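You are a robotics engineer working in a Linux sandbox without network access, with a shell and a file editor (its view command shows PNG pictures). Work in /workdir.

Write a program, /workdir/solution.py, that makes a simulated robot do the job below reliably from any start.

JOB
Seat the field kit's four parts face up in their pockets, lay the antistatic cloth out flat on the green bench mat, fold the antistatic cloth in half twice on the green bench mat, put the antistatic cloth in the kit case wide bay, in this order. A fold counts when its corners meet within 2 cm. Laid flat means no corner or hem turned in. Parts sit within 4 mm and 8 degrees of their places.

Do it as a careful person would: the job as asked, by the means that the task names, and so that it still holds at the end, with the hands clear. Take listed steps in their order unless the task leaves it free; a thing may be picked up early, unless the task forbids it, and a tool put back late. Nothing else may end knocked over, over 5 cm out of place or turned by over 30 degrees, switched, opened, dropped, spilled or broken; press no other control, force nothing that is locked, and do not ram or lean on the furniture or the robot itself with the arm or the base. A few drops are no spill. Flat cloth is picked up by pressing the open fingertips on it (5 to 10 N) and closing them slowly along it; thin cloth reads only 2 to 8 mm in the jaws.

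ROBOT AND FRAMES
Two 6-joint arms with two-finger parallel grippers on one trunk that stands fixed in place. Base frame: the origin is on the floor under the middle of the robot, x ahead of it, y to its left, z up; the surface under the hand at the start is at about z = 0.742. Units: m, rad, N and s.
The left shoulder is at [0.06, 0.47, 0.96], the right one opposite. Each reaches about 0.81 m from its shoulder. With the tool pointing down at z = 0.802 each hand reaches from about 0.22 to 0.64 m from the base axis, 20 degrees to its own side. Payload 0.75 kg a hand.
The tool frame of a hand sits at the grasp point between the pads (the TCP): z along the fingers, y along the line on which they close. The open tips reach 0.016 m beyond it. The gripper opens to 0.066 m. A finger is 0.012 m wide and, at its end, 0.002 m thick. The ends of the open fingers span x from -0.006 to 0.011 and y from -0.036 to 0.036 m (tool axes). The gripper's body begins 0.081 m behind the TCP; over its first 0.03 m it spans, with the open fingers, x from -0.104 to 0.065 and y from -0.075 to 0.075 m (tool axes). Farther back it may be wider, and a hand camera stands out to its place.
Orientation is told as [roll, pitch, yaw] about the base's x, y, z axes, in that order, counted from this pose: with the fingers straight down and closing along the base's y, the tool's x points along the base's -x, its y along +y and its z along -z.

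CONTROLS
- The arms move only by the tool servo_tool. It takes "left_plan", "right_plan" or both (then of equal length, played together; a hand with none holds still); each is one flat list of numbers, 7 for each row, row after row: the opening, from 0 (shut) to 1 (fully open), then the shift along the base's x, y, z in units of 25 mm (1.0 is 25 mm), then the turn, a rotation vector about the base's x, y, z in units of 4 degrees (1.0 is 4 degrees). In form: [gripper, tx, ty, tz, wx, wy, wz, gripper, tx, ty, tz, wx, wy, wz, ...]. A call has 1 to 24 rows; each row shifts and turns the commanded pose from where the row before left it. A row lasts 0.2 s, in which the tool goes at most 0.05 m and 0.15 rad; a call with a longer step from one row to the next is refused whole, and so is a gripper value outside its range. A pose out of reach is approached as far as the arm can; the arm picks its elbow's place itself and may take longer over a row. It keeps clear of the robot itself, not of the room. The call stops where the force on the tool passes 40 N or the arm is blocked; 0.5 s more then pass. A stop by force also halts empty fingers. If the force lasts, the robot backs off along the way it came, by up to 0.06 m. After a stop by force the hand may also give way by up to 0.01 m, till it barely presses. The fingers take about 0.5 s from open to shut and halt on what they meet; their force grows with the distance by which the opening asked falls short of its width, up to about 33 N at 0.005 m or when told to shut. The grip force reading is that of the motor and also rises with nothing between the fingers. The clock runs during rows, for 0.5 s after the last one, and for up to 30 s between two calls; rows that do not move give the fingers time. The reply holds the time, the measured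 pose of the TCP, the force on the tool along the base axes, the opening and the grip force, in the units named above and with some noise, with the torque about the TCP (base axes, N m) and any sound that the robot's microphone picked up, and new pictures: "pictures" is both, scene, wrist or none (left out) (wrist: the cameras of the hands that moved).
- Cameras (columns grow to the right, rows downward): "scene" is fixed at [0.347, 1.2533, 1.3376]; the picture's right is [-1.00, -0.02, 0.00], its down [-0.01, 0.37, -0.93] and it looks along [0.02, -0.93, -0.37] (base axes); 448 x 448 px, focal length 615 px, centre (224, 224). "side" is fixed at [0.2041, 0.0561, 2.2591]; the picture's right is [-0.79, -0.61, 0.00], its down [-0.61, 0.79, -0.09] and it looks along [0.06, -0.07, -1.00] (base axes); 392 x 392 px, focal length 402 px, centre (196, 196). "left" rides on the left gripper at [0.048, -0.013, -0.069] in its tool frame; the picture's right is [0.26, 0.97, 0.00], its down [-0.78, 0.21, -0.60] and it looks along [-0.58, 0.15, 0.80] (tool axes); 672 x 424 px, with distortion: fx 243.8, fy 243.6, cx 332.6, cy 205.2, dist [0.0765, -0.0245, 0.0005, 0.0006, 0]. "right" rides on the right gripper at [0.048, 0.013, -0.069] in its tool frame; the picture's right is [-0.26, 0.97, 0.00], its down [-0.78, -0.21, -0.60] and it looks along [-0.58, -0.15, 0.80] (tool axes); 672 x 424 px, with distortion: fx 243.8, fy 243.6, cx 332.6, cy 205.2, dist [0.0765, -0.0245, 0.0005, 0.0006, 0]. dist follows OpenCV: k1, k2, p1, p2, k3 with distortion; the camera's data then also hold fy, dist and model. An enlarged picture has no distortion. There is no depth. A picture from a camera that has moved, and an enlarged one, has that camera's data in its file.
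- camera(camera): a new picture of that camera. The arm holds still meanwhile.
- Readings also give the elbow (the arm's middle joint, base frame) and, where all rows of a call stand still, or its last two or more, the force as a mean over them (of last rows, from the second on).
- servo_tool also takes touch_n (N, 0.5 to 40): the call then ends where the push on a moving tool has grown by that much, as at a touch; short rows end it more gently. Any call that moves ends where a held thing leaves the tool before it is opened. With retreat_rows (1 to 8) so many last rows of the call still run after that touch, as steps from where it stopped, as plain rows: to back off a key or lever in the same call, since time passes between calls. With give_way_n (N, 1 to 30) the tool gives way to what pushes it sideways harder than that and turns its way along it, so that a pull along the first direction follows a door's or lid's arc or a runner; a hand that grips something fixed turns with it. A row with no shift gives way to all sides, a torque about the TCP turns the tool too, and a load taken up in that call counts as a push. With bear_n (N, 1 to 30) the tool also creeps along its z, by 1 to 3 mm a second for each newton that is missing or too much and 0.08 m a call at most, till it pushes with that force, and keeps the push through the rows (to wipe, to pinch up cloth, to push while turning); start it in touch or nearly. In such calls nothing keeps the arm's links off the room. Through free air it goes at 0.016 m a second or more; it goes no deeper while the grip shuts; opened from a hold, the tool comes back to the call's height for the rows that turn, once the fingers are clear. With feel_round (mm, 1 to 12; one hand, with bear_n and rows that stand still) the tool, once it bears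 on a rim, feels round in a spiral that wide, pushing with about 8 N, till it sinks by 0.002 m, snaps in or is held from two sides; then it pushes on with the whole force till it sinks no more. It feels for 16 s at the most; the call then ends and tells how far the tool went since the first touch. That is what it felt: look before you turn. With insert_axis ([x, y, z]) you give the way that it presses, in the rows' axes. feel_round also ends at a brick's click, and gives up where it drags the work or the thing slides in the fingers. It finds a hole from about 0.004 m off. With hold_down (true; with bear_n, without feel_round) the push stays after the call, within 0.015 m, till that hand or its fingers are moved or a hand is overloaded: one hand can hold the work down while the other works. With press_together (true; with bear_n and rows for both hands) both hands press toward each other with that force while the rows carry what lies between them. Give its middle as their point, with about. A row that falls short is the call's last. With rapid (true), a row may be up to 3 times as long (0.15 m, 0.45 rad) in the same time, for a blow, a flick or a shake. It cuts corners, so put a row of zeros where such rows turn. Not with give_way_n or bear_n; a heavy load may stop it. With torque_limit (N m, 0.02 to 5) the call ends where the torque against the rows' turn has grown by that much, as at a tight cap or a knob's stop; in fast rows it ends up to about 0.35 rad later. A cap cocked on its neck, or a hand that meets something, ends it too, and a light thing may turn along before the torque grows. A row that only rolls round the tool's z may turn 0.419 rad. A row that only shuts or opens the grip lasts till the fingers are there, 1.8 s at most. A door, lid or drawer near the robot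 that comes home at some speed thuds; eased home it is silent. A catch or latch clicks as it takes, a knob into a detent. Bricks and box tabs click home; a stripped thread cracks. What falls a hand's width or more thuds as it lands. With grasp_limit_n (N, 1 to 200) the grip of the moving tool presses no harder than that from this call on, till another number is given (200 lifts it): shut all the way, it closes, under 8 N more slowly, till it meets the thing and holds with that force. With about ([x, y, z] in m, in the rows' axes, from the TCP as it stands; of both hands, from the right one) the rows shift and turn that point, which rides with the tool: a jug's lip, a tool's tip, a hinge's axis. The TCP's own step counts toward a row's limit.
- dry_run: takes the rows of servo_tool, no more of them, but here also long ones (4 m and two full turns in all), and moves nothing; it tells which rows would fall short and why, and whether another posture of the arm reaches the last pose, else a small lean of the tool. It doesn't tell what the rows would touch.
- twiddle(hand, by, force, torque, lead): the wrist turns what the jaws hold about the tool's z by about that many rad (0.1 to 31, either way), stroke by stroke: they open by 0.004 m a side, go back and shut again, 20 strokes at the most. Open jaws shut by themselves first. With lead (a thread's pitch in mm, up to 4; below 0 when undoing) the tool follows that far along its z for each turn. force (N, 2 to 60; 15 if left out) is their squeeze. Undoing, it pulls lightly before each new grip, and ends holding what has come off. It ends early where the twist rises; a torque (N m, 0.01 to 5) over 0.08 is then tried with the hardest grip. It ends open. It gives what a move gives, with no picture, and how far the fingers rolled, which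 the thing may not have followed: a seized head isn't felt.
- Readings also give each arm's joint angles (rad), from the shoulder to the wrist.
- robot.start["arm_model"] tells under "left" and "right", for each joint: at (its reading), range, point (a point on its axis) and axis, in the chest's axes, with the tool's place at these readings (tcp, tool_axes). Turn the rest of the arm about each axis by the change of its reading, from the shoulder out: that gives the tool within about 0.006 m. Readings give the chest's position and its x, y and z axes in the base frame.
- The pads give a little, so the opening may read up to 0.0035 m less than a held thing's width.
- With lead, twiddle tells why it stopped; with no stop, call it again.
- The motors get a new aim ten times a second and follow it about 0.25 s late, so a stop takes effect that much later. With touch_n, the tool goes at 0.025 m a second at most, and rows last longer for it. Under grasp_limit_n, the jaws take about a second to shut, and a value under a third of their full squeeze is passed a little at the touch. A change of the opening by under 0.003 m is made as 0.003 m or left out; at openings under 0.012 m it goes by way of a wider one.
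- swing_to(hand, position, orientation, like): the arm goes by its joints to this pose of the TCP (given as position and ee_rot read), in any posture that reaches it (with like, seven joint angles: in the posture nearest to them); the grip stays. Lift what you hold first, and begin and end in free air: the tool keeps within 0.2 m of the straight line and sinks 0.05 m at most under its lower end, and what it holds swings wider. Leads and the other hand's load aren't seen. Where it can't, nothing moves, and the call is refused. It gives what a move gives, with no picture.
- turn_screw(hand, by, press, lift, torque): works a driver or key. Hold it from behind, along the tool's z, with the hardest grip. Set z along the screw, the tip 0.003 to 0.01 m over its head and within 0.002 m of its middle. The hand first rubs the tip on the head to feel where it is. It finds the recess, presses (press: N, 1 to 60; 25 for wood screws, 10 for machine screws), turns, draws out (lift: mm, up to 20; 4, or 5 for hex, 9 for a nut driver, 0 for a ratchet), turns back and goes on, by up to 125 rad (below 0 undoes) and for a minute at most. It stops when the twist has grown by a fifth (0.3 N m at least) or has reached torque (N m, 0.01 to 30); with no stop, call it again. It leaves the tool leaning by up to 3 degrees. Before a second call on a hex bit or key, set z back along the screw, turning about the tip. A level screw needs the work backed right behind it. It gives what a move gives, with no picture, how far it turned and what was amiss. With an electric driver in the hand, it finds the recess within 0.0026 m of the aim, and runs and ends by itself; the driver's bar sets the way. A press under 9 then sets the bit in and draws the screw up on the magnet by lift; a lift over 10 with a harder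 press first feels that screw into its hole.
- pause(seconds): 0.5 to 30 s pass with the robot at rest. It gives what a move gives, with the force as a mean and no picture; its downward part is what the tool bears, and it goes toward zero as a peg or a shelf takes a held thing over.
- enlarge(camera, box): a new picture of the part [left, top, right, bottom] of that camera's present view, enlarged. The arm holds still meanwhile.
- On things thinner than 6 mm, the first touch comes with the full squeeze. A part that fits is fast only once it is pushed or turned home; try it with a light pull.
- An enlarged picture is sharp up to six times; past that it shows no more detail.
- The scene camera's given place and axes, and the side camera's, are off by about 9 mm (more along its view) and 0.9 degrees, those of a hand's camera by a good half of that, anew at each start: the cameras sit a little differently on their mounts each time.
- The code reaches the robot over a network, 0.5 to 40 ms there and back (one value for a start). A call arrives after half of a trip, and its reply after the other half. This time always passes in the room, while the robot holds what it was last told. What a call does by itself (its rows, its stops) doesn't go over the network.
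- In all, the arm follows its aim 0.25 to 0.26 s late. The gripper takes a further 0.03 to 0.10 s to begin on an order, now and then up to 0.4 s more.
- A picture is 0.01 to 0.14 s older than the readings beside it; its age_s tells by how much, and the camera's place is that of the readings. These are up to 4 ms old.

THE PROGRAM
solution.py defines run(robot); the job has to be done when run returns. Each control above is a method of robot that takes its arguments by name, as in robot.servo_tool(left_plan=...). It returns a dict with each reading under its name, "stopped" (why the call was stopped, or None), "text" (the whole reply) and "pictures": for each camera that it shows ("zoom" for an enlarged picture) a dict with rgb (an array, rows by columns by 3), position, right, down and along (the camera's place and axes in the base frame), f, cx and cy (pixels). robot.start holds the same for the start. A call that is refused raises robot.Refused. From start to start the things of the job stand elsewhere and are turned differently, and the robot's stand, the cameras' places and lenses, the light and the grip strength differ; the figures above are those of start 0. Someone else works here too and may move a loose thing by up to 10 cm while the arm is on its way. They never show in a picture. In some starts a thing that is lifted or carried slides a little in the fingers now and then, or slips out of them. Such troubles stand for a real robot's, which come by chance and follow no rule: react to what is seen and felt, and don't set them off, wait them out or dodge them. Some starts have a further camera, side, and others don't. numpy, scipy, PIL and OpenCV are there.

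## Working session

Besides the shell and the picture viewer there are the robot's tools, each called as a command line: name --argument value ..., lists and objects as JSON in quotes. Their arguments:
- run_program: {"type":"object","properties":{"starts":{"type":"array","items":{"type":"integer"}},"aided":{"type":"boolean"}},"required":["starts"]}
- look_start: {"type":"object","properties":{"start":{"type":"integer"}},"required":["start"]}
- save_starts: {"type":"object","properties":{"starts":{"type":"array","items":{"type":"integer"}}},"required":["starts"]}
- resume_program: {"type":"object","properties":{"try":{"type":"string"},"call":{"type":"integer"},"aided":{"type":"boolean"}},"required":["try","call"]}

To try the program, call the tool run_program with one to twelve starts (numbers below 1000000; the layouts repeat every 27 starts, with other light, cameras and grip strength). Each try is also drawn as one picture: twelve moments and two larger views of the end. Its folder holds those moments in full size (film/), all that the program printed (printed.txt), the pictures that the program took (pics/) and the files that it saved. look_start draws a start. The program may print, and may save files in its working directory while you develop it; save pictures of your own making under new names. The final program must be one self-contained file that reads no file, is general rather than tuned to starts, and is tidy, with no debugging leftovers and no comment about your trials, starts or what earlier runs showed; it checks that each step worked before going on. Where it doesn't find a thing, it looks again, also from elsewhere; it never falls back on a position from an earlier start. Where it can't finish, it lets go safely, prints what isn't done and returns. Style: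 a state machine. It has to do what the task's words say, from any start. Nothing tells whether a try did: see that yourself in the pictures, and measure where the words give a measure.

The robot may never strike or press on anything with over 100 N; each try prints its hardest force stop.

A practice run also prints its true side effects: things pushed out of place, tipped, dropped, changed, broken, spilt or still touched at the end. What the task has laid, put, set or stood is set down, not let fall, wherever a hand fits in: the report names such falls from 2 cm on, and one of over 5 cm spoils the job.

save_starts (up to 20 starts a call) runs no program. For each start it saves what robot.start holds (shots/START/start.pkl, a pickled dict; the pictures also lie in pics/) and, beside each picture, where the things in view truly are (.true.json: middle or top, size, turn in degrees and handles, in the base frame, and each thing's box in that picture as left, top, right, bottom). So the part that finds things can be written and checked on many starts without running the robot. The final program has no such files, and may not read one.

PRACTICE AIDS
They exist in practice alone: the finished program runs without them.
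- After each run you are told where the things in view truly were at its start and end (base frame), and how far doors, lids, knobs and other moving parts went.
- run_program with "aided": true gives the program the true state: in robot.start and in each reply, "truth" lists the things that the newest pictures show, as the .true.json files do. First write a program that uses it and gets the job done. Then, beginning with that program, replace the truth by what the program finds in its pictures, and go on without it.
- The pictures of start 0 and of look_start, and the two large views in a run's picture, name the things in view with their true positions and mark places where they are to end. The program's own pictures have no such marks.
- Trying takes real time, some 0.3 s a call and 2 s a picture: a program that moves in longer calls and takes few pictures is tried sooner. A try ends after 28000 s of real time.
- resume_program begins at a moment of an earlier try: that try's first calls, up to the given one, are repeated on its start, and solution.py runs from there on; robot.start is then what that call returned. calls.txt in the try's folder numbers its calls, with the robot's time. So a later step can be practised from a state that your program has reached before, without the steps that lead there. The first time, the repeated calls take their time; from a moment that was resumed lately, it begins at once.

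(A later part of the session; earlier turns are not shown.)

```bash
cd /workdir && cat src/80_job.py && cat src/43_seat.py
```

```text
# ---------------------------------------------------------------- the state machine

class Job:
    """Each state does or checks one step and returns the next state. After trouble the hands let go and look anew."""

    MOST_VISITS = {"calibrate": 4, "seat_part": 14, "check_kit": 6, "spread": 70, "fold_once": 10, "fold_again": 9, "stow": 5}
    STEPS = ("seating the parts", "laying the cloth flat", "folding it once", "folding it again", "stowing it")

    def __init__(self, robot):
        self.robot, self.rig = robot, Rig(robot)
        self.mat = self.kit = self.spreader = self.shape = self.guess = None
        self.loose, self.steps_done, self.visits = list(PARTS), 0, {}
        self.near_misses, self.pointing = 0, 0.0

    def run(self):
        state = self.calibrate
        while state:
            name = state.__name__
            self.visits[name] = self.visits.get(name, 0) + 1
            if self.visits[name] > self.MOST_VISITS.get(name, 80):
                break
            log('STATE', name)
            try:
                state = state()
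            except (Trouble, self.robot.Refused) as trouble:
                print("%s: %s" % (name, str(trouble)[:70]))
                log('TROUBLE', trouble)
                state = self.recover(state)
        self.clear_hands()
        print("not done: " + ", ".join(self.STEPS[self.steps_done:]) if self.steps_done < len(self.STEPS) else "done")

    def recover(self, state):
        """Sets down what the hands hold. Returns the state that takes a fresh look."""
        at_kit = state in (self.seat_part, self.check_kit)
        try:
            if at_kit:
                self.kit.put_back(self.loose[0] if self.loose else None)
            elif self.mat:
                put_cloth_down(self.rig, self.mat)
        except (Trouble, self.robot.Refused) as trouble:
            print("letting go: %s" % trouble)
        return state if at_kit or not self.mat else self.check_cloth

    def clear_hands(self):
        for arm in self.rig.arms:
            arm.opening = FULL_OPENING
            if arm.pose()[0][2] < BENCH_HEIGHT + 0.12:
                self.rig.move({arm: [shifted(arm, 0.1 * UP)]})
            self.rig.move({arm: [parked(arm)]})

    def calibrate(self):
        self.mat = survey(self.rig, 0.15 * np.sin(2 * (self.visits["calibrate"] - 1)))
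        self.kit, self.spreader = Kit(self.rig, self.mat), Spreader(self.rig, self.mat)
        self.guess = self.mat.centre + [-0.03, -0.35]
        W.mat = self.mat; log('mat', self.mat.numbers(), self.mat.level)  # dev
        return self.seat_part

    def seat_part(self):
        self.kit.locate(self.loose)
        if self.kit.seat(self.loose[0]):
            self.loose.pop(0)
        return self.seat_part if self.loose else self.check_kit

    def check_kit(self):
        self.loose = self.kit.unseated()
        self.mat.case = self.kit.case.frame()
        W.hist.append('P%d' % self.visits.get('seat_part', 0)); log('KIT', [rel(p) for p in PARTS])  # dev
        if self.loose:
            return self.seat_part
        self.steps_done = max(self.steps_done, 1)
        return self.check_cloth

    def check_cloth(self):
        """Goes on from the furthest step that the cloth's shape bears out."""
        shape = self.shape = see_cloth(self.rig, self.mat, self.guess)
        self.guess = shape.centre
        report(self)  # dev
        if self.steps_done >= 4 and is_packet(shape):
            if lies_in_bay(shape, self.mat):
                self.steps_done = 5
                return None
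            return self.stow
        if self.steps_done == 3 and is_strip(shape):
            return self.fold_again
        folded, self.steps_done = self.steps_done >= 3 and shape.cover < 0.6, 1
        if shape.cover > 0.8 and lies_flat(shape, self.mat, min(self.near_misses / 6, 1)):
            self.steps_done = 2
            return self.fold_once
        self.near_misses += shape.cover > 0.9
        return self.unfold if folded and shape.centre[1] < self.mat.left - 0.05 else self.spread

    def spread(self):
        self.guess = self.spreader.step(self.shape)
        return self.check_cloth

    def unfold(self):
        self.guess = self.spreader.unfold(self.shape)
        return self.check_cloth

    def fold_once(self):
        tag('fold1')  # dev
        self.guess, self.steps_done = fold_once(self.rig, self.mat, self.shape), 3
        tag('F1')  # dev
        return self.check_cloth

    def fold_again(self):
        tag('fold2')  # dev
        rig, mat = self.rig, self.mat
        left, right = self.shape.corners()[:2]
        corners = even_out(rig, mat, {rig.left: left, rig.right: right}, unit(left - right))
        W.hist.append('E:%s' % (xy()[:2] if corners else 'no')); log('EVEN', K())  # dev
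        if not corners:
            return self.unfold
        corner, ways = fold_again(rig, mat, corners)
        self.guess, self.pointing = corner + ways.sum(0) * CLOTH_SIDE / 4, -np.pi / 4
        tag('F2')  # dev
        if corners_meet(rig, mat, corner, ways):
            self.steps_done = 4
        return self.check_cloth

    def stow(self):
        tag('stow')  # dev
        rig, mat, pinches = self.rig, self.mat, closed_corner_pinches(self.shape, self.pointing)
        if self.shape.centre[1] < mat.left and (self.pointing < 0 or not pinches[0].plan(rig.left, mat)):
            self.guess, self.pointing = bring_round(rig, mat, pinches), 0.5
            tag('BR')  # dev
        else:
            self.kit.locate([])
            mat.case = self.kit.case.frame()
            self.guess, self.pointing = stow(rig, mat, self.shape, pinches), np.pi / 4
            tag('ST')  # dev
        return self.check_cloth


def run(robot):
    Job(robot).run()


# ---------------------------------------------------------------- seating the parts

GRIP_DEPTH = 0.013
FINGER_SKIN = np.array([[x, y * (0.002 + 0.55 * z), -z] for x in (-0.009, 0, 0.009) for y in (0, 1) for z in (0, 0.008, 0.016)])
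RUN_UP = np.array([0.005, 0.004, 0.009])
SEARCH = 0.0007 * np.array([[0, 0], [0, 0], [0, 0], [1, 0], [0, 1], [-1, 0], [0, -1], [1, 1], [-1, -1], [1, -1], [-1, 1], [2, 0]])
DRIFT = np.array([-0.0008, -0.0002])


def camera_above(arm, point, height, tilt):
    axes = tool_axes(0.0, tilt)
    return at(point, height) + axes @ (arm.TIP - arm.mount[0]), axes


class Kit:
    """The case and its parts, as last seen, and the left hand's work on them."""

    def __init__(self, rig, mat):
        self.rig, self.mat, self.arm = rig, mat, rig.left
        self.case, self.places, self.drifts = None, {}, []

    def front_edge(self):
        return self.case.frame().to_base([-CASE.size[0] / 2, 0]) if self.case else np.array([self.mat.near + 0.1, self.mat.left + 0.14])

    def view_from(self, offset, tilt, highest=0.44):
        arm = self.arm
        arm.opening = FULL_OPENING
        point = self.front_edge() + offset
        poses = (camera_above(arm, point, self.mat.level + height, tilt) for height in np.arange(highest, 0.2, -0.02))
        pose = next((pose for pose in poses if arm.reaches(*pose)), None)
        self.rig.travel({arm: pose or overhead(arm, point, tilt), self.rig.right: parked(self.rig.right)})
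        return self.rig.look(arm)

    def locate(self, wanted):
        """Looks for the case and the wanted parts, from further places while something is missing."""
        self.places, settled = {}, False
        for offset, tilt in (((0, 0), -0.17), ((0, 0), -0.17), ((0, 0.1), -0.1), ((0, -0.12), -0.1),
                             ((0, 0), 0.25), ((-0.08, 0.2), 0.0), ((-0.05, -0.25), 0.1)):
            view = self.view_from(offset, tilt)
            case = None if settled else find_case(view, self.mat.level - MAT_THICKNESS)
            self.case = case or self.case
            settled = settled or (case is not None and abs(view.position[0] - self.front_edge()[0]) < 0.03)
            for part in PARTS if settled else ():
                place = self.places.get(part) or find_part(view, part, self.case)
                self.places.update({part: place} if place else {})
            if settled and all(part in self.places for part in wanted):
                return
        raise Trouble("the case or a part isn't to be seen")

    def in_pocket(self, part, view):
        place = part.refind(view, part.seat(self.case), np.array([0.003, 0.003, 0.005, 0.05, 0.05, 0.05 * (not part.drum)]), (2.0, 1.0))
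        seat = part.seat(self.case)
        twist = wrap(place.frame().yaw - seat.frame().yaw, part.period) if part.period else 0.0
        off = abs(seat.local(place.position))
        log('seat?', part.name, seat.local(place.position) * 1e3, np.degrees(twist), np.degrees(place.tilt()), place.misfit, place.support)
        return place.support > 25 and max(off.max() / 0.009, abs(twist) / 0.14, place.tilt() / 0.19) < 1

    def unseated(self):
        """The parts that aren't seen in their pockets, from either of two places."""
        parts = PARTS
        for offset in ((0.0, -0.05), (0.0, 0.06)):
            if parts:
                view = self.view_from(offset, -0.1, 0.3)
                case = refind_case(view, self.case, 0.01)
                self.case = case if case.support > 40 else self.case
                parts = [part for part in parts if not self.in_pocket(part, view)]
        return parts

    def grasps(self, part, place):
        """Ways to take the part: the room left round the fingers, the width held and the tool's pose."""
        bearing = self.arm.bearing(place.position)
        others = [(CASE, self.case)] if ground_under(place.position, self.case) == bench_under(self.case) else []
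        others += [(other, body) for other, body in self.places.items() if other is not part]
        for quarters in np.arange(0, 4, 0.25 if part.drum else 1):
            axes = place.axes @ tool_axes(quarters * np.pi / 2)
            twist = wrap(heading(-axes[:, 0]) - bearing)
            width = part.size[1 - int(quarters) % 2]
            tip = place.position + place.axes[:, 2] * (part.size[2] / 2 - GRIP_DEPTH)
            skin = FINGER_SKIN + [0, min(width + 0.012, FULL_OPENING) / 2, 0]
            skin = tip + np.vstack([skin, skin * [1, -1, 1]]) @ axes.T
            room = min(solid.clearance(body, skin) for solid, body in others) if others else 1.0
            crosswise = part.period == np.pi and quarters % 2 == 1
            if abs(twist) < 1.9 and self.arm.reaches(tip, axes):
                yield min(room, 0.004) - 0.003 * crosswise - 0.0005 * abs(twist), width, (tip, axes)

    def pick(self, part):
        """Takes the part, looking at it twice more on the way down. Returns its pose in the hand."""
        rig, arm = self.rig, self.arm
        place = self.places[part]
        for height in (0.075, 0.035, None):
            best = max(self.grasps(part, place), key=lambda grasp: grasp[0], default=None)
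            if best is None or best[0] < -0.006:
                raise Trouble("there is no room to take the " + part.name)
            _, width, (tip, axes) = best
            if height:
                rig.travel({arm: (tip + height * UP, axes)})
                view = rig.look(arm)
                seen = part.refind(view, place, np.array([0.01, 0.01, 0.001, 0.01, 0.01, 0.2 * (not part.drum)]))
                log('close', part.name, (seen.position - place.position) * 1e3, seen.misfit, seen.support, best[0], width)
                if seen.support < 40 or seen.misfit > 1.6:
                    raise Trouble("the %s isn't where it was" % part.name)
                place = Body(at(seen.position, place.position[2]), about(2, seen.frame().yaw))
        arm.opening = min(width + 0.012, FULL_OPENING)
        rig.move({arm: [(tip + 0.022 * UP, axes)]}, 0.06)
        rig.settle({arm: (tip + 0.02 * UP, axes)}, 0.0015, 3)
        if rig.move({arm: [(tip, axes)]}, 0.05):
            raise Trouble("the fingers met something beside the " + part.name)
        rig.settle({arm: (tip, axes)}, 0.0015, 2)
        rig.grip({arm: 0}, 2)
        log('gripped', (arm.pose()[0] - tip) * 1e3, arm.gap, width)
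        if not width - 0.006 < arm.gap < width + 0.003:
            raise Trouble("the fingers missed the " + part.name)
        self.places[part] = place
        quarters = 0 if part.period < np.pi else round(heading(place.axes[:, 0] @ axes @ TOOL_DOWN) / (np.pi / 2))
        return Body(np.array([0, 0, part.size[2] / 2 - GRIP_DEPTH]), tool_axes(0.0).T @ about(2, wrap(quarters * np.pi / 2, np.pi)))

    def still_holds(self, part):
        if self.arm.gap < min(part.size) - 0.008:
            raise Trouble("the %s slipped out of the fingers" % part.name)

    def sight(self, part, held, slack):
        """Sees anew where the case is and how the part sits in the hand."""
        self.still_holds(part)
        view, (tip, axes) = self.rig.look(self.arm), self.arm.pose()
        case = refind_case(view, self.case, slack)
        spread = abs(held.axes.T) @ [0.006, 0.0005, 0.004], abs(held.axes.T) @ [0.004, 0.15, 0.004]
        body = part.refind(view, Body(tip + axes @ held.position, axes @ held.axes), np.concatenate(spread), (12.0, 4.0, 1.0))
        log('sight', (case.position - self.case.position) * 1e3, case.misfit, case.support, (body.position - tip) @ axes * 1e3,
            np.degrees(turn_vector(axes.T @ body.axes @ held.axes.T)), body.misfit, body.support)
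        if case.support < 40:
            raise Trouble("the case isn't where it was")
        if body.support < 30 or body.tilt() > 0.35:
            raise Trouble("the %s has turned in the fingers" % part.name)
        self.case = case
        return Body((body.position - tip) @ axes, axes.T @ body.axes)

    def over_pocket(self, part, held, height):
        """The tool's pose that holds the part this high above its pocket's mouth."""
        seat = part.seat(self.case)
        axes = seat.axes @ held.axes.T
        return seat.position + (FOAM_HEIGHT - POCKET_FLOOR + height) * UP - axes @ held.position, axes

    def carry_over(self, part, held):
        """Carries the part low, yet clear of the others, to above its pocket."""
        tip, axes = self.arm.pose()
        goal, _ = self.over_pocket(part, held, 0.028)
        front = at(0.008 * self.case.axes[:, 0], 0)
        if self.rig.move({self.arm: [(at(tip, goal[2]), axes)]}, 0.08) is None:
            self.still_holds(part)
            self.rig.travel({self.arm: (goal + front, tool_axes(self.case.frame().yaw))}, 0.12)
        held = self.sight(part, held, 0.012)
        self.rig.travel({self.arm: self.over_pocket(part, held, 0.028)}, 0.1)
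        return held

    def insert(self, part, held, nudge):
        """One try to lower the part into its pocket. Returns whether it went in, and its pose in the hand."""
        rig, arm = self.rig, self.arm
        tip, axes = self.over_pocket(part, held, 0.002)
        outwards = direction(arm.bearing(tip))
        ways = -np.array([at(outwards, 0), at(left_of(outwards), 0), UP])
        rig.move({arm: [(tip - 2 * RUN_UP @ ways, axes)]}, 0.06)
        rig.settle({arm: (tip - 2 * RUN_UP @ ways, axes)}, 0.001, 3)
        rig.shift({arm: [(0, RUN_UP @ ways / 2)] * 2})
        held = self.sight(part, held, 0.002)
        tip, axes = self.over_pocket(part, held, 0.002)
        lean = arm.pose()[1] @ (held.position + held.axes[:, 2] * -part.size[2] / 2) - axes @ (held.position + held.axes[:, 2] * -part.size[2] / 2)
        miss = rig.creep(arm, tip - lean + (nudge - np.median(self.drifts, 0)) @ ways[:2], ways)
        log('crept', miss * 1e3, np.degrees(turn_vector(arm.pose()[1] @ axes.T)), rel(part))
        if np.linalg.norm(miss[:2]) > 0.001:
            return False, held
        start, floor = arm.pose()[0], self.over_pocket(part, held, POCKET_FLOOR - FOAM_HEIGHT)[0][2]
        for sent in np.arange(0.004, 0.03, 0.004):
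            stop = rig.shift({arm: [(0, -0.002 * UP)] * 2})
            height = arm.pose()[0][2]
            log('down', (arm.pose()[0] - tip) * 1e3, (height - floor) * 1e3, (height - start[2] + sent) * 1e3)
            if stop or height < floor + 0.002 or height > start[2] - sent + 0.004:
                break
        self.still_holds(part)
        if height > floor + 0.007:
            self.drifts.append(0.8 * ways[:2] @ (arm.pose()[0] - start))
            rig.move({arm: [(at(arm.pose()[0], start[2] + 0.008), axes)]}, 0.06)
        return height <= floor + 0.007, held

    def let_go(self):
        arm = self.arm
        self.rig.grip({arm: arm.gap + 0.006}, 2)
        self.rig.move({arm: [shifted(arm, 0.045 * UP)]}, 0.06)

    def seat(self, part):
        """Takes the part to its pocket. Tells whether it is then seen to sit there."""
        held = self.carry_over(part, self.pick(part))
        self.drifts = [DRIFT]
        for nudge in SEARCH:
            entered, held = self.insert(part, held, nudge)
            if entered:
                self.let_go()
                self.arm.opening = FULL_OPENING
                view = self.rig.look(self.arm)
                self.case = refind_case(view, self.case, 0.006)
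                log('TRUE', rel(part))
                return self.in_pocket(part, view)
        raise Trouble("the %s won't go into its pocket" % part.name)

    def put_back(self, part):
        """Stands a part that is still held where it was taken from, and lifts the hand."""
        arm = self.arm
        if arm.opening == 0 and arm.gap > 0.01 and part in self.places:
            place = self.places[part].position
            tip, axes = arm.pose()
            goal = place + (part.size[2] / 2 - GRIP_DEPTH + 0.001) * UP
            high = max(tip[2], goal[2] + 0.05 * (distance(tip, goal) > 0.02))
            self.rig.move({arm: [(at(tip, high), axes), (at(goal, high), axes)]}, 0.1)
            self.rig.move({arm: [(goal, axes)]}, touch_n=12)
        self.let_go()
```

```bash
cd /workdir && cat src/10_geometry.py src/30_rig.py
```

```text
import itertools
import re

import cv2
import numpy as np
from scipy.ndimage import gaussian_filter1d, map_coordinates
from scipy.optimize import least_squares
from scipy.spatial.transform import Rotation

UP = np.array([0.0, 0.0, 1.0])
TOOL_DOWN = np.diag([-1.0, 1.0, -1.0])
TIP_LENGTH = 0.016
FULL_OPENING = 0.066


class Trouble(Exception):
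    """A step went wrong; the state machine decides how to go on."""


# ---------------------------------------------------------------- geometry

def unit(v):
    return np.asarray(v, float) / (np.linalg.norm(v) + 1e-12)


def wrap(angle, period=2 * np.pi):
    return (angle + period / 2) % period - period / 2


def heading(v):
    return float(np.arctan2(v[1], v[0]))


def cross(a, b):
    return a[..., 0] * b[..., 1] - a[..., 1] * b[..., 0]


def distance(a, b):
    return float(np.linalg.norm(np.asarray(a)[:2] - np.asarray(b)[:2]))


def left_of(v):
    return np.array([-v[1], v[0]])


def direction(angle):
    return np.array([np.cos(angle), np.sin(angle)])


def at(xy, z):
    return np.array([xy[0], xy[1], z], float)


def turn(vector):
    return cv2.Rodrigues(np.asarray(vector, float).reshape(3, 1))[0]


def turn_vector(matrix):
    return Rotation.from_matrix(matrix).as_rotvec()


def about(axis, angle):
    return turn(np.eye(3)[axis] * angle)


def tool_axes(yaw, tilt=0.0):
    """Fingers down, facing along yaw, leaning forward by tilt."""
    return about(2, yaw) @ about(1, -tilt) @ TOOL_DOWN


class Frame:
    """Place and turn of a thing that lies on the bench."""

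    def __init__(self, x, y, yaw):
        self.centre, self.yaw = np.array([x, y], float), float(yaw)
        self.axes = about(2, self.yaw)[:2, :2]

    def to_base(self, points):
        points = np.array(points, float)
        points[..., :2] = points[..., :2] @ self.axes.T + self.centre
        return points

    def to_local(self, points):
        points = np.array(points, float)
        points[..., :2] = (points[..., :2] - self.centre) @ self.axes
        return points

    def numbers(self):
        return np.r_[self.centre, self.yaw]


class Kinematics:
    """One arm, elbow up. Joints: azimuth, elevation, elbow bend, forearm roll, wrist bend, tool roll."""

    FLANGE = np.array([[0.0, 0.0, 1.0], [0.0, 1.0, 0.0], [-1.0, 0.0, 0.0]])
    LOWEST = np.array([-2.9, 0.18, 0.5, -1.9, 0.2, -2.97])
    HIGHEST = np.array([2.9, 2.6, 2.75, 1.9, 2.1, 2.97])

    def __init__(self, model, chest):
        shoulder, elbow, wrist = np.array(model["point"])[[1, 3, 5]]
        self.shoulder = shoulder + chest
        self.upper = np.linalg.norm(elbow - shoulder)
        self.fore = np.linalg.norm(wrist - elbow)
        self.hand = np.linalg.norm(model["tcp"] - wrist)

    def forward(self, q):
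        upper = about(2, q[0]) @ about(1, -q[1])
        fore = upper @ about(1, q[2])
        axes = fore @ about(0, q[3]) @ about(1, q[4]) @ about(0, q[5]) @ self.FLANGE
        return self.shoulder + self.upper * upper[:, 0] + self.fore * fore[:, 0] + self.hand * axes[:, 2], axes

    def inverse(self, position, axes):
        reach = position - self.hand * axes[:, 2] - self.shoulder
        cosine = (reach @ reach - self.upper ** 2 - self.fore ** 2) / (2 * self.upper * self.fore)
        bend = np.arccos(np.clip(cosine, -1, 1))
        elevation = (np.arctan2(reach[2], np.hypot(*reach[:2]))
                     + np.arctan2(self.fore * np.sin(bend), self.upper + self.fore * np.cos(bend)))
        azimuth = heading(reach)
        m = (about(2, azimuth) @ about(1, bend - elevation)).T @ axes @ self.FLANGE.T
        return np.array([azimuth, elevation, bend, np.arctan2(m[1, 0], -m[2, 0]),
                         np.arccos(np.clip(m[0, 0], -1, 1)), np.arctan2(m[0, 1], m[0, 2])])

    def allows(self, q):
        return bool(np.all(q > self.LOWEST) and np.all(q < self.HIGHEST))


# ---------------------------------------------------------------- arms

HAND_BALLS = np.array([[0, 0, -0.02, 0.015], [0, 0, -0.06, 0.035], [0, 0, -0.11, 0.045], [0, 0.05, -0.11, 0.032],
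                       [0, -0.05, -0.11, 0.032], [-0.075, 0, -0.12, 0.038], [0.046, 0, -0.095, 0.025],
                       [0, 0, -0.165, 0.045], [0, 0, -0.215, 0.045]])

FINGER_TIP = np.array([[-0.0025, 0, 0.016], [0.0074, 0, 0.016], [0.0074, 0.002, 0.016]])
FINGER_ROOT = np.array([[-0.03, 0, -0.075], [0.024, 0, -0.05], [0.026, 0.05, -0.055]])


class Arm:
    """One arm. Poses are those of the point between the fingertips, corrected by the calibration."""

    TIP = np.array([0.0025, 0.0, TIP_LENGTH])
    SLACK = np.array([0.002, 0.008, 0.005, 0.003, 0.004, 0.002])

    def __init__(self, name, start):
        self.name = name
        self.side = 1 if name == "left" else -1
        self.kin = Kinematics(start["arm_model"][name], np.array(start["chest position"]))
        self.offsets = np.zeros(6)
        self.trail = np.zeros(6)
        self.opening = FULL_OPENING
        self.yaw = 0.0
        self.gains = np.ones(3, np.float32)
        self.fingers = None
        self.read(start)
        position, axes = self.kin.forward(self.joints)
        eye, eye_axes = self.told_eye(start["pictures"][name])
        self.told_mount = (eye - position) @ axes, axes.T @ eye_axes
        self.mount = self.told_mount

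    @staticmethod
    def told_eye(picture):
        axes = np.array([picture["right"], picture["down"], picture["along"]]).T
        return np.array(picture["position"]), Rotation.from_matrix(axes).as_matrix()

    def read(self, reply):
        axes = Rotation.from_euler("xyz", reply[self.name + "_ee_rot"]).as_matrix() @ TOOL_DOWN
        self.joints = self.kin.inverse(np.array(reply[self.name + "_position"]), axes)
        self.gap = reply[self.name + "_finger_gap"]

    def pose(self):
        position, axes = self.kin.forward(self.joints + self.offsets)
        return position + axes @ self.TIP, axes

    def joints_for(self, tip, axes):
        return self.kin.inverse(tip - axes @ self.TIP, axes) - self.offsets

    def reaches(self, tip, axes):
        return self.kin.allows(self.joints_for(tip, axes))

    def bearing(self, point):
        return heading(np.asarray(point)[:2] - self.kin.shoulder[:2])

    def leaning(self, tip, yaw, least=0.0, most=0.8):
        """The most upright pose facing along yaw that reaches the point, or None."""
        for tilt in np.arange(least, most + 0.01, 0.05):
            if self.reaches(tip, tool_axes(yaw, tilt)):
                return tip, tool_axes(yaw, tilt)
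        return None

    def joints_at(self, picture):
        eye, eye_axes = self.told_eye(picture)
        axes = eye_axes @ self.told_mount[1].T
        return self.kin.inverse(eye - axes @ self.told_mount[0], axes)

    def eye(self, joints):
        position, axes = self.kin.forward(joints + self.offsets)
        return position + axes @ self.mount[0], axes @ self.mount[1]

    def view(self, picture):
        view = View(picture, *self.eye(self.joints_at(picture)))
        view.rgb = view.rgb * self.gains
        view.hidden = self.fingers if self.gap > 0.06 and self.fingers is not None else self.finger_wedges(picture)
        return view

    def finger_wedges(self, picture):
        """The parts of a picture that the fingers may cover at their present gap."""
        view = View(picture, *self.mount)
        finger = np.linspace(FINGER_TIP, FINGER_ROOT, 12).reshape(-1, 3) + [0, self.gap / 2, 0]
        return grow(view.hull(view.pixels(finger)) | view.hull(view.pixels(finger * [1, -1, 1])), 3)

    def rows(self, poses, opening):
        """Servo rows through the poses; each joint is led by the slack that it trails with."""
        joints = self.joints
        position, axes = self.kin.forward(joints + self.SLACK * self.trail)
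        rows = []
        for pose in poses:
            wanted = joints if pose is None else self.joints_for(*pose)
            self.trail = np.clip(self.trail + (wanted - joints) / 0.003, -1, 1)
            joints = wanted
            next_position, next_axes = self.kin.forward(joints + self.SLACK * self.trail)
            shift, spin = next_position - position, turn_vector(next_axes @ axes.T)
            shift *= min(1, 0.049 / (np.linalg.norm(shift) + 1e-9))
            spin *= min(1, 0.148 / (np.linalg.norm(spin) + 1e-9))
            position, axes = position + shift, turn(spin) @ axes
            rows += [opening / FULL_OPENING, *(shift / 0.025), *(spin / np.radians(4))]
        return [float(value) for value in rows]


def hand_gap(one, other):
    """The room between two grippers in these poses."""
    first, second = (tip + HAND_BALLS[:, :3] @ axes.T for tip, axes in (one, other))
    return (np.linalg.norm(first[:, None] - second, axis=-1) - HAND_BALLS[:, 3] - HAND_BALLS[:, 3:]).min()


class Rig:
    """Both arms and the calls that move them."""

    ROW_TIME = 0.2
    MOST_ROWS = 24

    def __init__(self, robot):
        self.robot = robot
        self.left, self.right = Arm("left", robot.start), Arm("right", robot.start)
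        self.arms = self.left, self.right

    def play(self, poses, **options):
        """Plays equally long lists of poses (None: stand still). Returns why it stopped, or None."""
        done, setbacks = 0, 0
        while done < len(next(iter(poses.values()))):
            plans = {arm.name + "_plan": arm.rows(path[done:done + self.MOST_ROWS], arm.opening)
                     for arm, path in poses.items()}
            reply = self.robot.servo_tool(**plans, **options)
            for arm in self.arms:
                arm.read(reply)
            if not reply["stopped"]:
                short = re.search(r"out of reach[^\n]*? row (\d+)", reply["text"])
                if short: log('SHORT', reply["text"][short.start():][:170].split('\n')[0].replace('approached as far as the arm can', ''))  # dev
                done += int(short.group(1)) if short else self.MOST_ROWS
                continue
            row = re.search(r"in row (\d+)", reply["stopped"])
            setbacks += 1
            if not row or setbacks > 2 or "left the tool" not in reply["stopped"]:
                return reply["stopped"]
            done += int(row.group(1)) - 1
        return None

    def shift(self, steps, **options):
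        """Plays plain rows, each an opening, a shift and perhaps a turn of the commanded pose."""
        def row(opening, shift, spin=np.zeros(3)):
            return [float(value) for value in (opening / FULL_OPENING, *(shift / 0.025), *(spin / np.radians(4)))]
        reply = self.robot.servo_tool(**options, **{arm.name + "_plan": sum((row(*step) for step in rows), [])
                                                    for arm, rows in steps.items()})
        for arm in self.arms:
            arm.read(reply)
        for arm, rows in steps.items():
            arm.opening = rows[-1][0]
        return reply["stopped"]

    def move(self, paths, speed=0.18, **options):
        """Moves the given arms together through their waypoints, in straight lines."""
        poses = {arm: [] for arm in paths}
        last = {arm: arm.pose() for arm in paths}
        for goals in zip(*paths.values()):
            steps = {arm: (goal[0] - last[arm][0], turn_vector(goal[1] @ last[arm][1].T))
                     for arm, goal in zip(paths, goals)}
            count = max(int(np.ceil(max(np.linalg.norm(shift) / (speed * self.ROW_TIME), np.linalg.norm(spin) / 0.12, 1)))
                        for shift, spin in steps.values())
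            for (arm, (shift, spin)), goal in zip(steps.items(), goals):
                tip, axes = last[arm]
                poses[arm] += [(tip + shift * s, turn(spin * s) @ axes) for s in np.arange(1, count + 1) / count]
                last[arm] = goal
        return self.play(poses, **options)

    def travel(self, goals, speed=0.22):
        """A move through free air. After a stop the hands rise a little and try once more."""
        if self.move({arm: [goal] for arm, goal in goals.items()}, speed):
            steps = {arm: 0.03 * (UP - at(direction(arm.bearing(arm.pose()[0])), 0)) for arm in goals}
            self.move({arm: [(arm.pose()[0] + step, arm.pose()[1])] for arm, step in steps.items()})
            stop = self.move({arm: [goal] for arm, goal in goals.items()}, speed / 2)
            if stop:
                raise Trouble("on the way: " + stop)

    def settle(self, goals, within=0.0015, tries=5):
        """Corrects what friction leaves between the tools and their goals."""
        for _ in range(tries):
            astray = {arm: [goal] for arm, goal in goals.items() if self.miss(arm, goal) > within}
            if not astray or self.move(astray):
                break

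    def creep(self, arm, tip, ways):
        """Goes the last millimetres only forwards along the ways, so that no joint turns back against its friction."""
        for _ in range(10):
            left = np.maximum(ways @ (tip - arm.pose()[0]), 0)
            left *= left > [X.close, X.close, 0.001]
            if not left.any() or self.shift({arm: [(arm.opening, 0.6 * left @ ways)]}):
                break
        return tip - arm.pose()[0]

    @staticmethod
    def miss(arm, goal):
        tip, axes = arm.pose()
        return max(np.linalg.norm(goal[0] - tip), 0.08 * np.linalg.norm(turn_vector(goal[1] @ axes.T)))

    def grip(self, openings, rows=1, **options):
        for arm, opening in openings.items():
            arm.opening = float(np.clip(opening, 0, FULL_OPENING))
        return self.play({arm: [None] * rows for arm in openings}, **options)

    def picture(self, arm):
        self.grip({arm: arm.opening})
        return self.robot.camera(camera=arm.name)["pictures"][arm.name]

    def look(self, arm):
        return arm.view(self.picture(arm))
```

```bash
cd /workdir && cat src/42_kit.py
```

```text
# ---------------------------------------------------------------- seeing the kit

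FOAM_HEIGHT = 0.022
POCKET_FLOOR = 0.008
BAY_FLOOR = 0.004
BAY_CENTRE = np.array([0.037, 0.0])
BAY_HALF = 0.108


class Body:
    """Place and axes of a solid thing, and how well its outline fitted."""

    def __init__(self, position, axes):
        self.position, self.axes = position, axes
        self.misfit, self.support = np.inf, 0

    def moved(self, change):
        return Body(self.position + self.axes @ change[:3], self.axes @ turn(change[3:]))

    def local(self, points):
        return (np.asarray(points) - self.position) @ self.axes

    def frame(self):
        return Frame(*self.position[:2], heading(self.axes[:, 0]))

    def tilt(self):
        return float(np.arccos(np.clip(self.axes[2, 2], -1, 1)))


class Solid:
    """A box or a drum with rounded edges, which is found by its outline."""

    def __init__(self, size, rounding, drum=False):
        self.size, self.drum = np.array(size), drum
        ways = np.array([unit(way) for way in itertools.product((-1, 0, 1), repeat=3) if any(way)])
        core = np.array(list(itertools.product((-1, 1), repeat=3))) * (self.size / 2 - rounding)
        self.points = (core[:, None] + rounding * ways).reshape(-1, 3)
        if drum:
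            section = self.points[abs(self.points[:, 1] - core[0, 1]) < 1e-9] * [1, 0, 1]
            self.points = np.vstack([section @ about(2, angle) for angle in np.arange(0, np.pi, np.pi / 24)])

    def clearance(self, body, points):
        """How far the nearest of the points is from the solid."""
        local = abs(body.local(points))
        if self.drum:
            local[:, 0], local[:, 1] = np.hypot(local[:, 0], local[:, 1]), 0
        beyond = local - self.size / 2
        return (np.linalg.norm(np.maximum(beyond, 0), axis=1) + np.minimum(beyond.max(1), 0)).min()

    def beyond(self, view, body, rays):
        """How many pixels the rays pass outside the body's outline."""
        local = (body.position + self.points @ body.axes.T - view.position) @ view.axes
        flat = local[:, :2] / np.maximum(local[:, 2:], 0.005)
        hull = flat[cv2.convexHull(flat.astype(np.float32), returnPoints=False)[:, 0]]
        steps = np.roll(hull, -1, 0) - hull
        steps /= np.linalg.norm(steps, axis=1, keepdims=True) + 1e-12
        return cross(rays[:, None, :2] - hull, steps).max(1) * view.focal[0]

    def fit(self, view, rays, guess, spread, scales=(8.0, 1.0)):
        """The pose that fits the outline; spread tells how far it may stray along and about its own axes."""
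        change = np.zeros(6)
        if len(rays) < 12:
            return guess.moved(change)
        for scale in scales:
            def weighed(x):
                found = self.beyond(view, guess.moved(x * spread), rays)
                return np.r_[np.sign(found) * scale * np.sqrt(np.log1p((found / scale) ** 2)), 2 * x]
            change = least_squares(weighed, change, max_nfev=15).x
        body = guess.moved(change * spread)
        found = abs(self.beyond(view, body, rays))
        body.misfit, body.support = np.minimum(found, 3).mean(), int((found < 1.5).sum())
        return body


class Part(Solid):
    """A part of the kit; period is the turn after which it fits its pocket again."""

    def __init__(self, name, size, tint, pocket, period):
        super().__init__(size, 0.003, period == 0)
        self.name, self.tint, self.pocket, self.period = name, np.array(tint), np.array(pocket), period

    def patches(self, view):
        """For each patch of the part's colour, the rays along its outline and the one through its middle."""
        red, blue, bright = tints(view.rgb)
        strength = (red * self.tint[0] + blue * self.tint[1]) / (self.tint @ self.tint)
        mask = (strength > 0.5) & (abs(wrap(np.arctan2(blue, red) - heading(self.tint))) < 0.4) & (bright > 30)
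        channels = np.array([self.tint[0], 0, self.tint[1]], np.float32)
        signal = smooth(view.rgb @ (channels - channels.mean()), 0.6)
        for group in blobs(grow(mask & ~view.hidden, 4), 150)[:5]:
            patch = view.hull(np.argwhere(mask & group)[:, ::-1])
            points = outline(patch)
            points = points[::1 + len(points) // 200]
            normals = outward(patch, points)
            clear = view.inside(points, 4) & (sample(view.hidden.astype(float), points + 2 * normals) == 0)
            clear &= sample(mask.astype(float), points - normals) > 0.5
            if clear.sum() > 12:
                yield view.rays(sharpen(signal, points[clear], normals[clear], 3.0)), view.rays(points.mean(0))

    def shows_face(self, view, body):
        """Whether a label or bare metal is seen on what should be the part's face."""
        face = body.position + self.points[self.points[:, 2] > self.size[2] / 2 - 1e-4] @ body.axes.T
        red, blue, bright = tints(view.rgb)
        pale = ((np.hypot(red, blue) < 0.2) & (bright > 65))[view.hull(view.pixels(face)) & ~view.hidden]
        return len(pale) > 150 and pale.mean() > 0.02

    def seat(self, case):
        """The part's pose when it sits in its pocket."""
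        frame = case.frame()
        return Body(at(frame.to_base(self.pocket), bench_under(case) + POCKET_FLOOR + self.size[2] / 2), about(2, frame.yaw))

    def refind(self, view, guess, spread, scales=(8.0, 1.0)):
        """The part near where it is expected."""
        rays = np.vstack([np.zeros((0, 3))] + [rays for rays, _ in self.patches(view)])
        return self.fit(view, rays[abs(self.beyond(view, guess, rays)) < 4 * scales[0]], guess, spread, scales)


CASE = Solid((0.3, 0.228, 0.026), 0.0)
PARTS = [Part("fuse pack", (0.05, 0.022, 0.034), (1.1, -0.2), (-0.1112, -0.024), np.pi),
         Part("cord reel", (0.049, 0.049, 0.032), (-0.97, -0.55), (-0.1112, -0.0752), 0),
         Part("strap tester", (0.036, 0.056, 0.034), (-0.6, 0.52), (-0.1112, 0.0744), np.pi),
         Part("earthing block", (0.04, 0.04, 0.035), (0.19, -1.3), (-0.1112, 0.017), np.pi / 2)]


def bench_under(case):
    return case.position[2] - CASE.size[2] / 2


def dark_and_bench(rgb):
    bench, bright = bench_mask(rgb), tints(rgb)[2]
    return ~bench & (bright < 0.7 * np.percentile(bright, 85)), bench


def refind_case(view, guess, slack):
    """The case within some slack of the guess, from the edges where it stands out against the bench."""
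    dark, bench = dark_and_bench(view.rgb)
    points = np.vstack([np.zeros((0, 2))] + [outline(patch)[::3] for patch in blobs(dark & ~view.hidden, 400)])
    normals = outward(dark, points)
    clear = view.inside(points, 6) & (sample(bench.astype(float), points + 4 * normals) > 0.9)
    clear &= sample(grow(view.hidden, 3).astype(float), points) == 0
    rays = view.rays(sharpen(smooth(view.rgb[..., 1], 0.6), points[clear], normals[clear], 3.0))
    guess = Body(guess.position, about(2, guess.frame().yaw))
    pixels = slack * view.focal[0] / (view.position[2] - guess.position[2])
    rays = rays[abs(CASE.beyond(view, guess, rays)) < 2 * pixels + 3]
    return CASE.fit(view, rays, guess, np.array([slack, slack, min(slack / 3, 0.001), 0.003, 0.003, 4 * slack]), (pixels + 1, 1.0))


def find_case(view, level):
    """The dark oblong that has bench all round it, or None."""
    chart = Chart(view.position[:2] - 0.5, view.position[:2] + 0.7, level + CASE.size[2], 0.005)
    rgb, shown = chart.draw(view)
    dark, bench = (cv2.remap(mask.astype(np.float32), view.pixels(chart.points).astype(np.float32), None, cv2.INTER_LINEAR)
                   for mask in dark_and_bench(view.rgb))
    grid = np.stack(np.meshgrid(*[np.arange(-44, 45) * chart.step] * 2, indexing="ij"), -1)
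    found = []
    for yaw in np.arange(-0.7, 0.71, 0.07):
        outside = (abs(Frame(0, 0, yaw).to_local(grid)) - CASE.size[:2] / 2).max(-1)
        score = cv2.filter2D((dark - bench) * shown, -1, np.where(outside < 0, 1.0, -3.0 * (outside < 0.02)))
        found.append((score.max(), yaw, *chart.places(np.unravel_index(score.argmax(), score.shape)[::-1])))
    score, yaw, x, y = max(found)
    case = refind_case(view, Body(np.array([x, y, level + CASE.size[2] / 2]), about(2, yaw)), 0.012)
    log('case', score, case.position, case.frame().yaw, case.misfit, case.support)
    return case if score > 1800 and case.support > 50 else None


def ground_under(point, case):
    """The height of what a part at this point stands on."""
    local = case.frame().to_local(point[:2])
    if np.any(abs(local) > CASE.size[:2] / 2):
        return bench_under(case)
    return bench_under(case) + (BAY_FLOOR if local[0] > BAY_CENTRE[0] - BAY_HALF else (POCKET_FLOOR + FOAM_HEIGHT) / 2)


def find_part(view, part, case):
    """The likeliest sighting of the part standing face up, or None."""
    found = []
    for rays, middle in part.patches(view):
        point = case.position
        for _ in range(2):
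            point = meet_level(view.position, view.axes @ middle, ground_under(point, case) + part.size[2] / 2)
        if distance(point, case.position) > 0.45:
            continue
        bodies = [part.fit(view, rays, Body(point, about(2, yaw)), np.array([0.02, 0.02, 0.003, 0.01, 0.01, 1.0]), (2.0,))
                  for yaw in np.arange(0, part.period + 0.01, 0.8)]
        body = min(bodies, key=lambda body: body.misfit)
        if body.misfit < 1.3 and body.support > 25 and part.beyond(view, body, rays).max() < 8 and part.shows_face(view, body):
            found.append(body)
    return max(found, key=lambda body: body.support, default=None)
```

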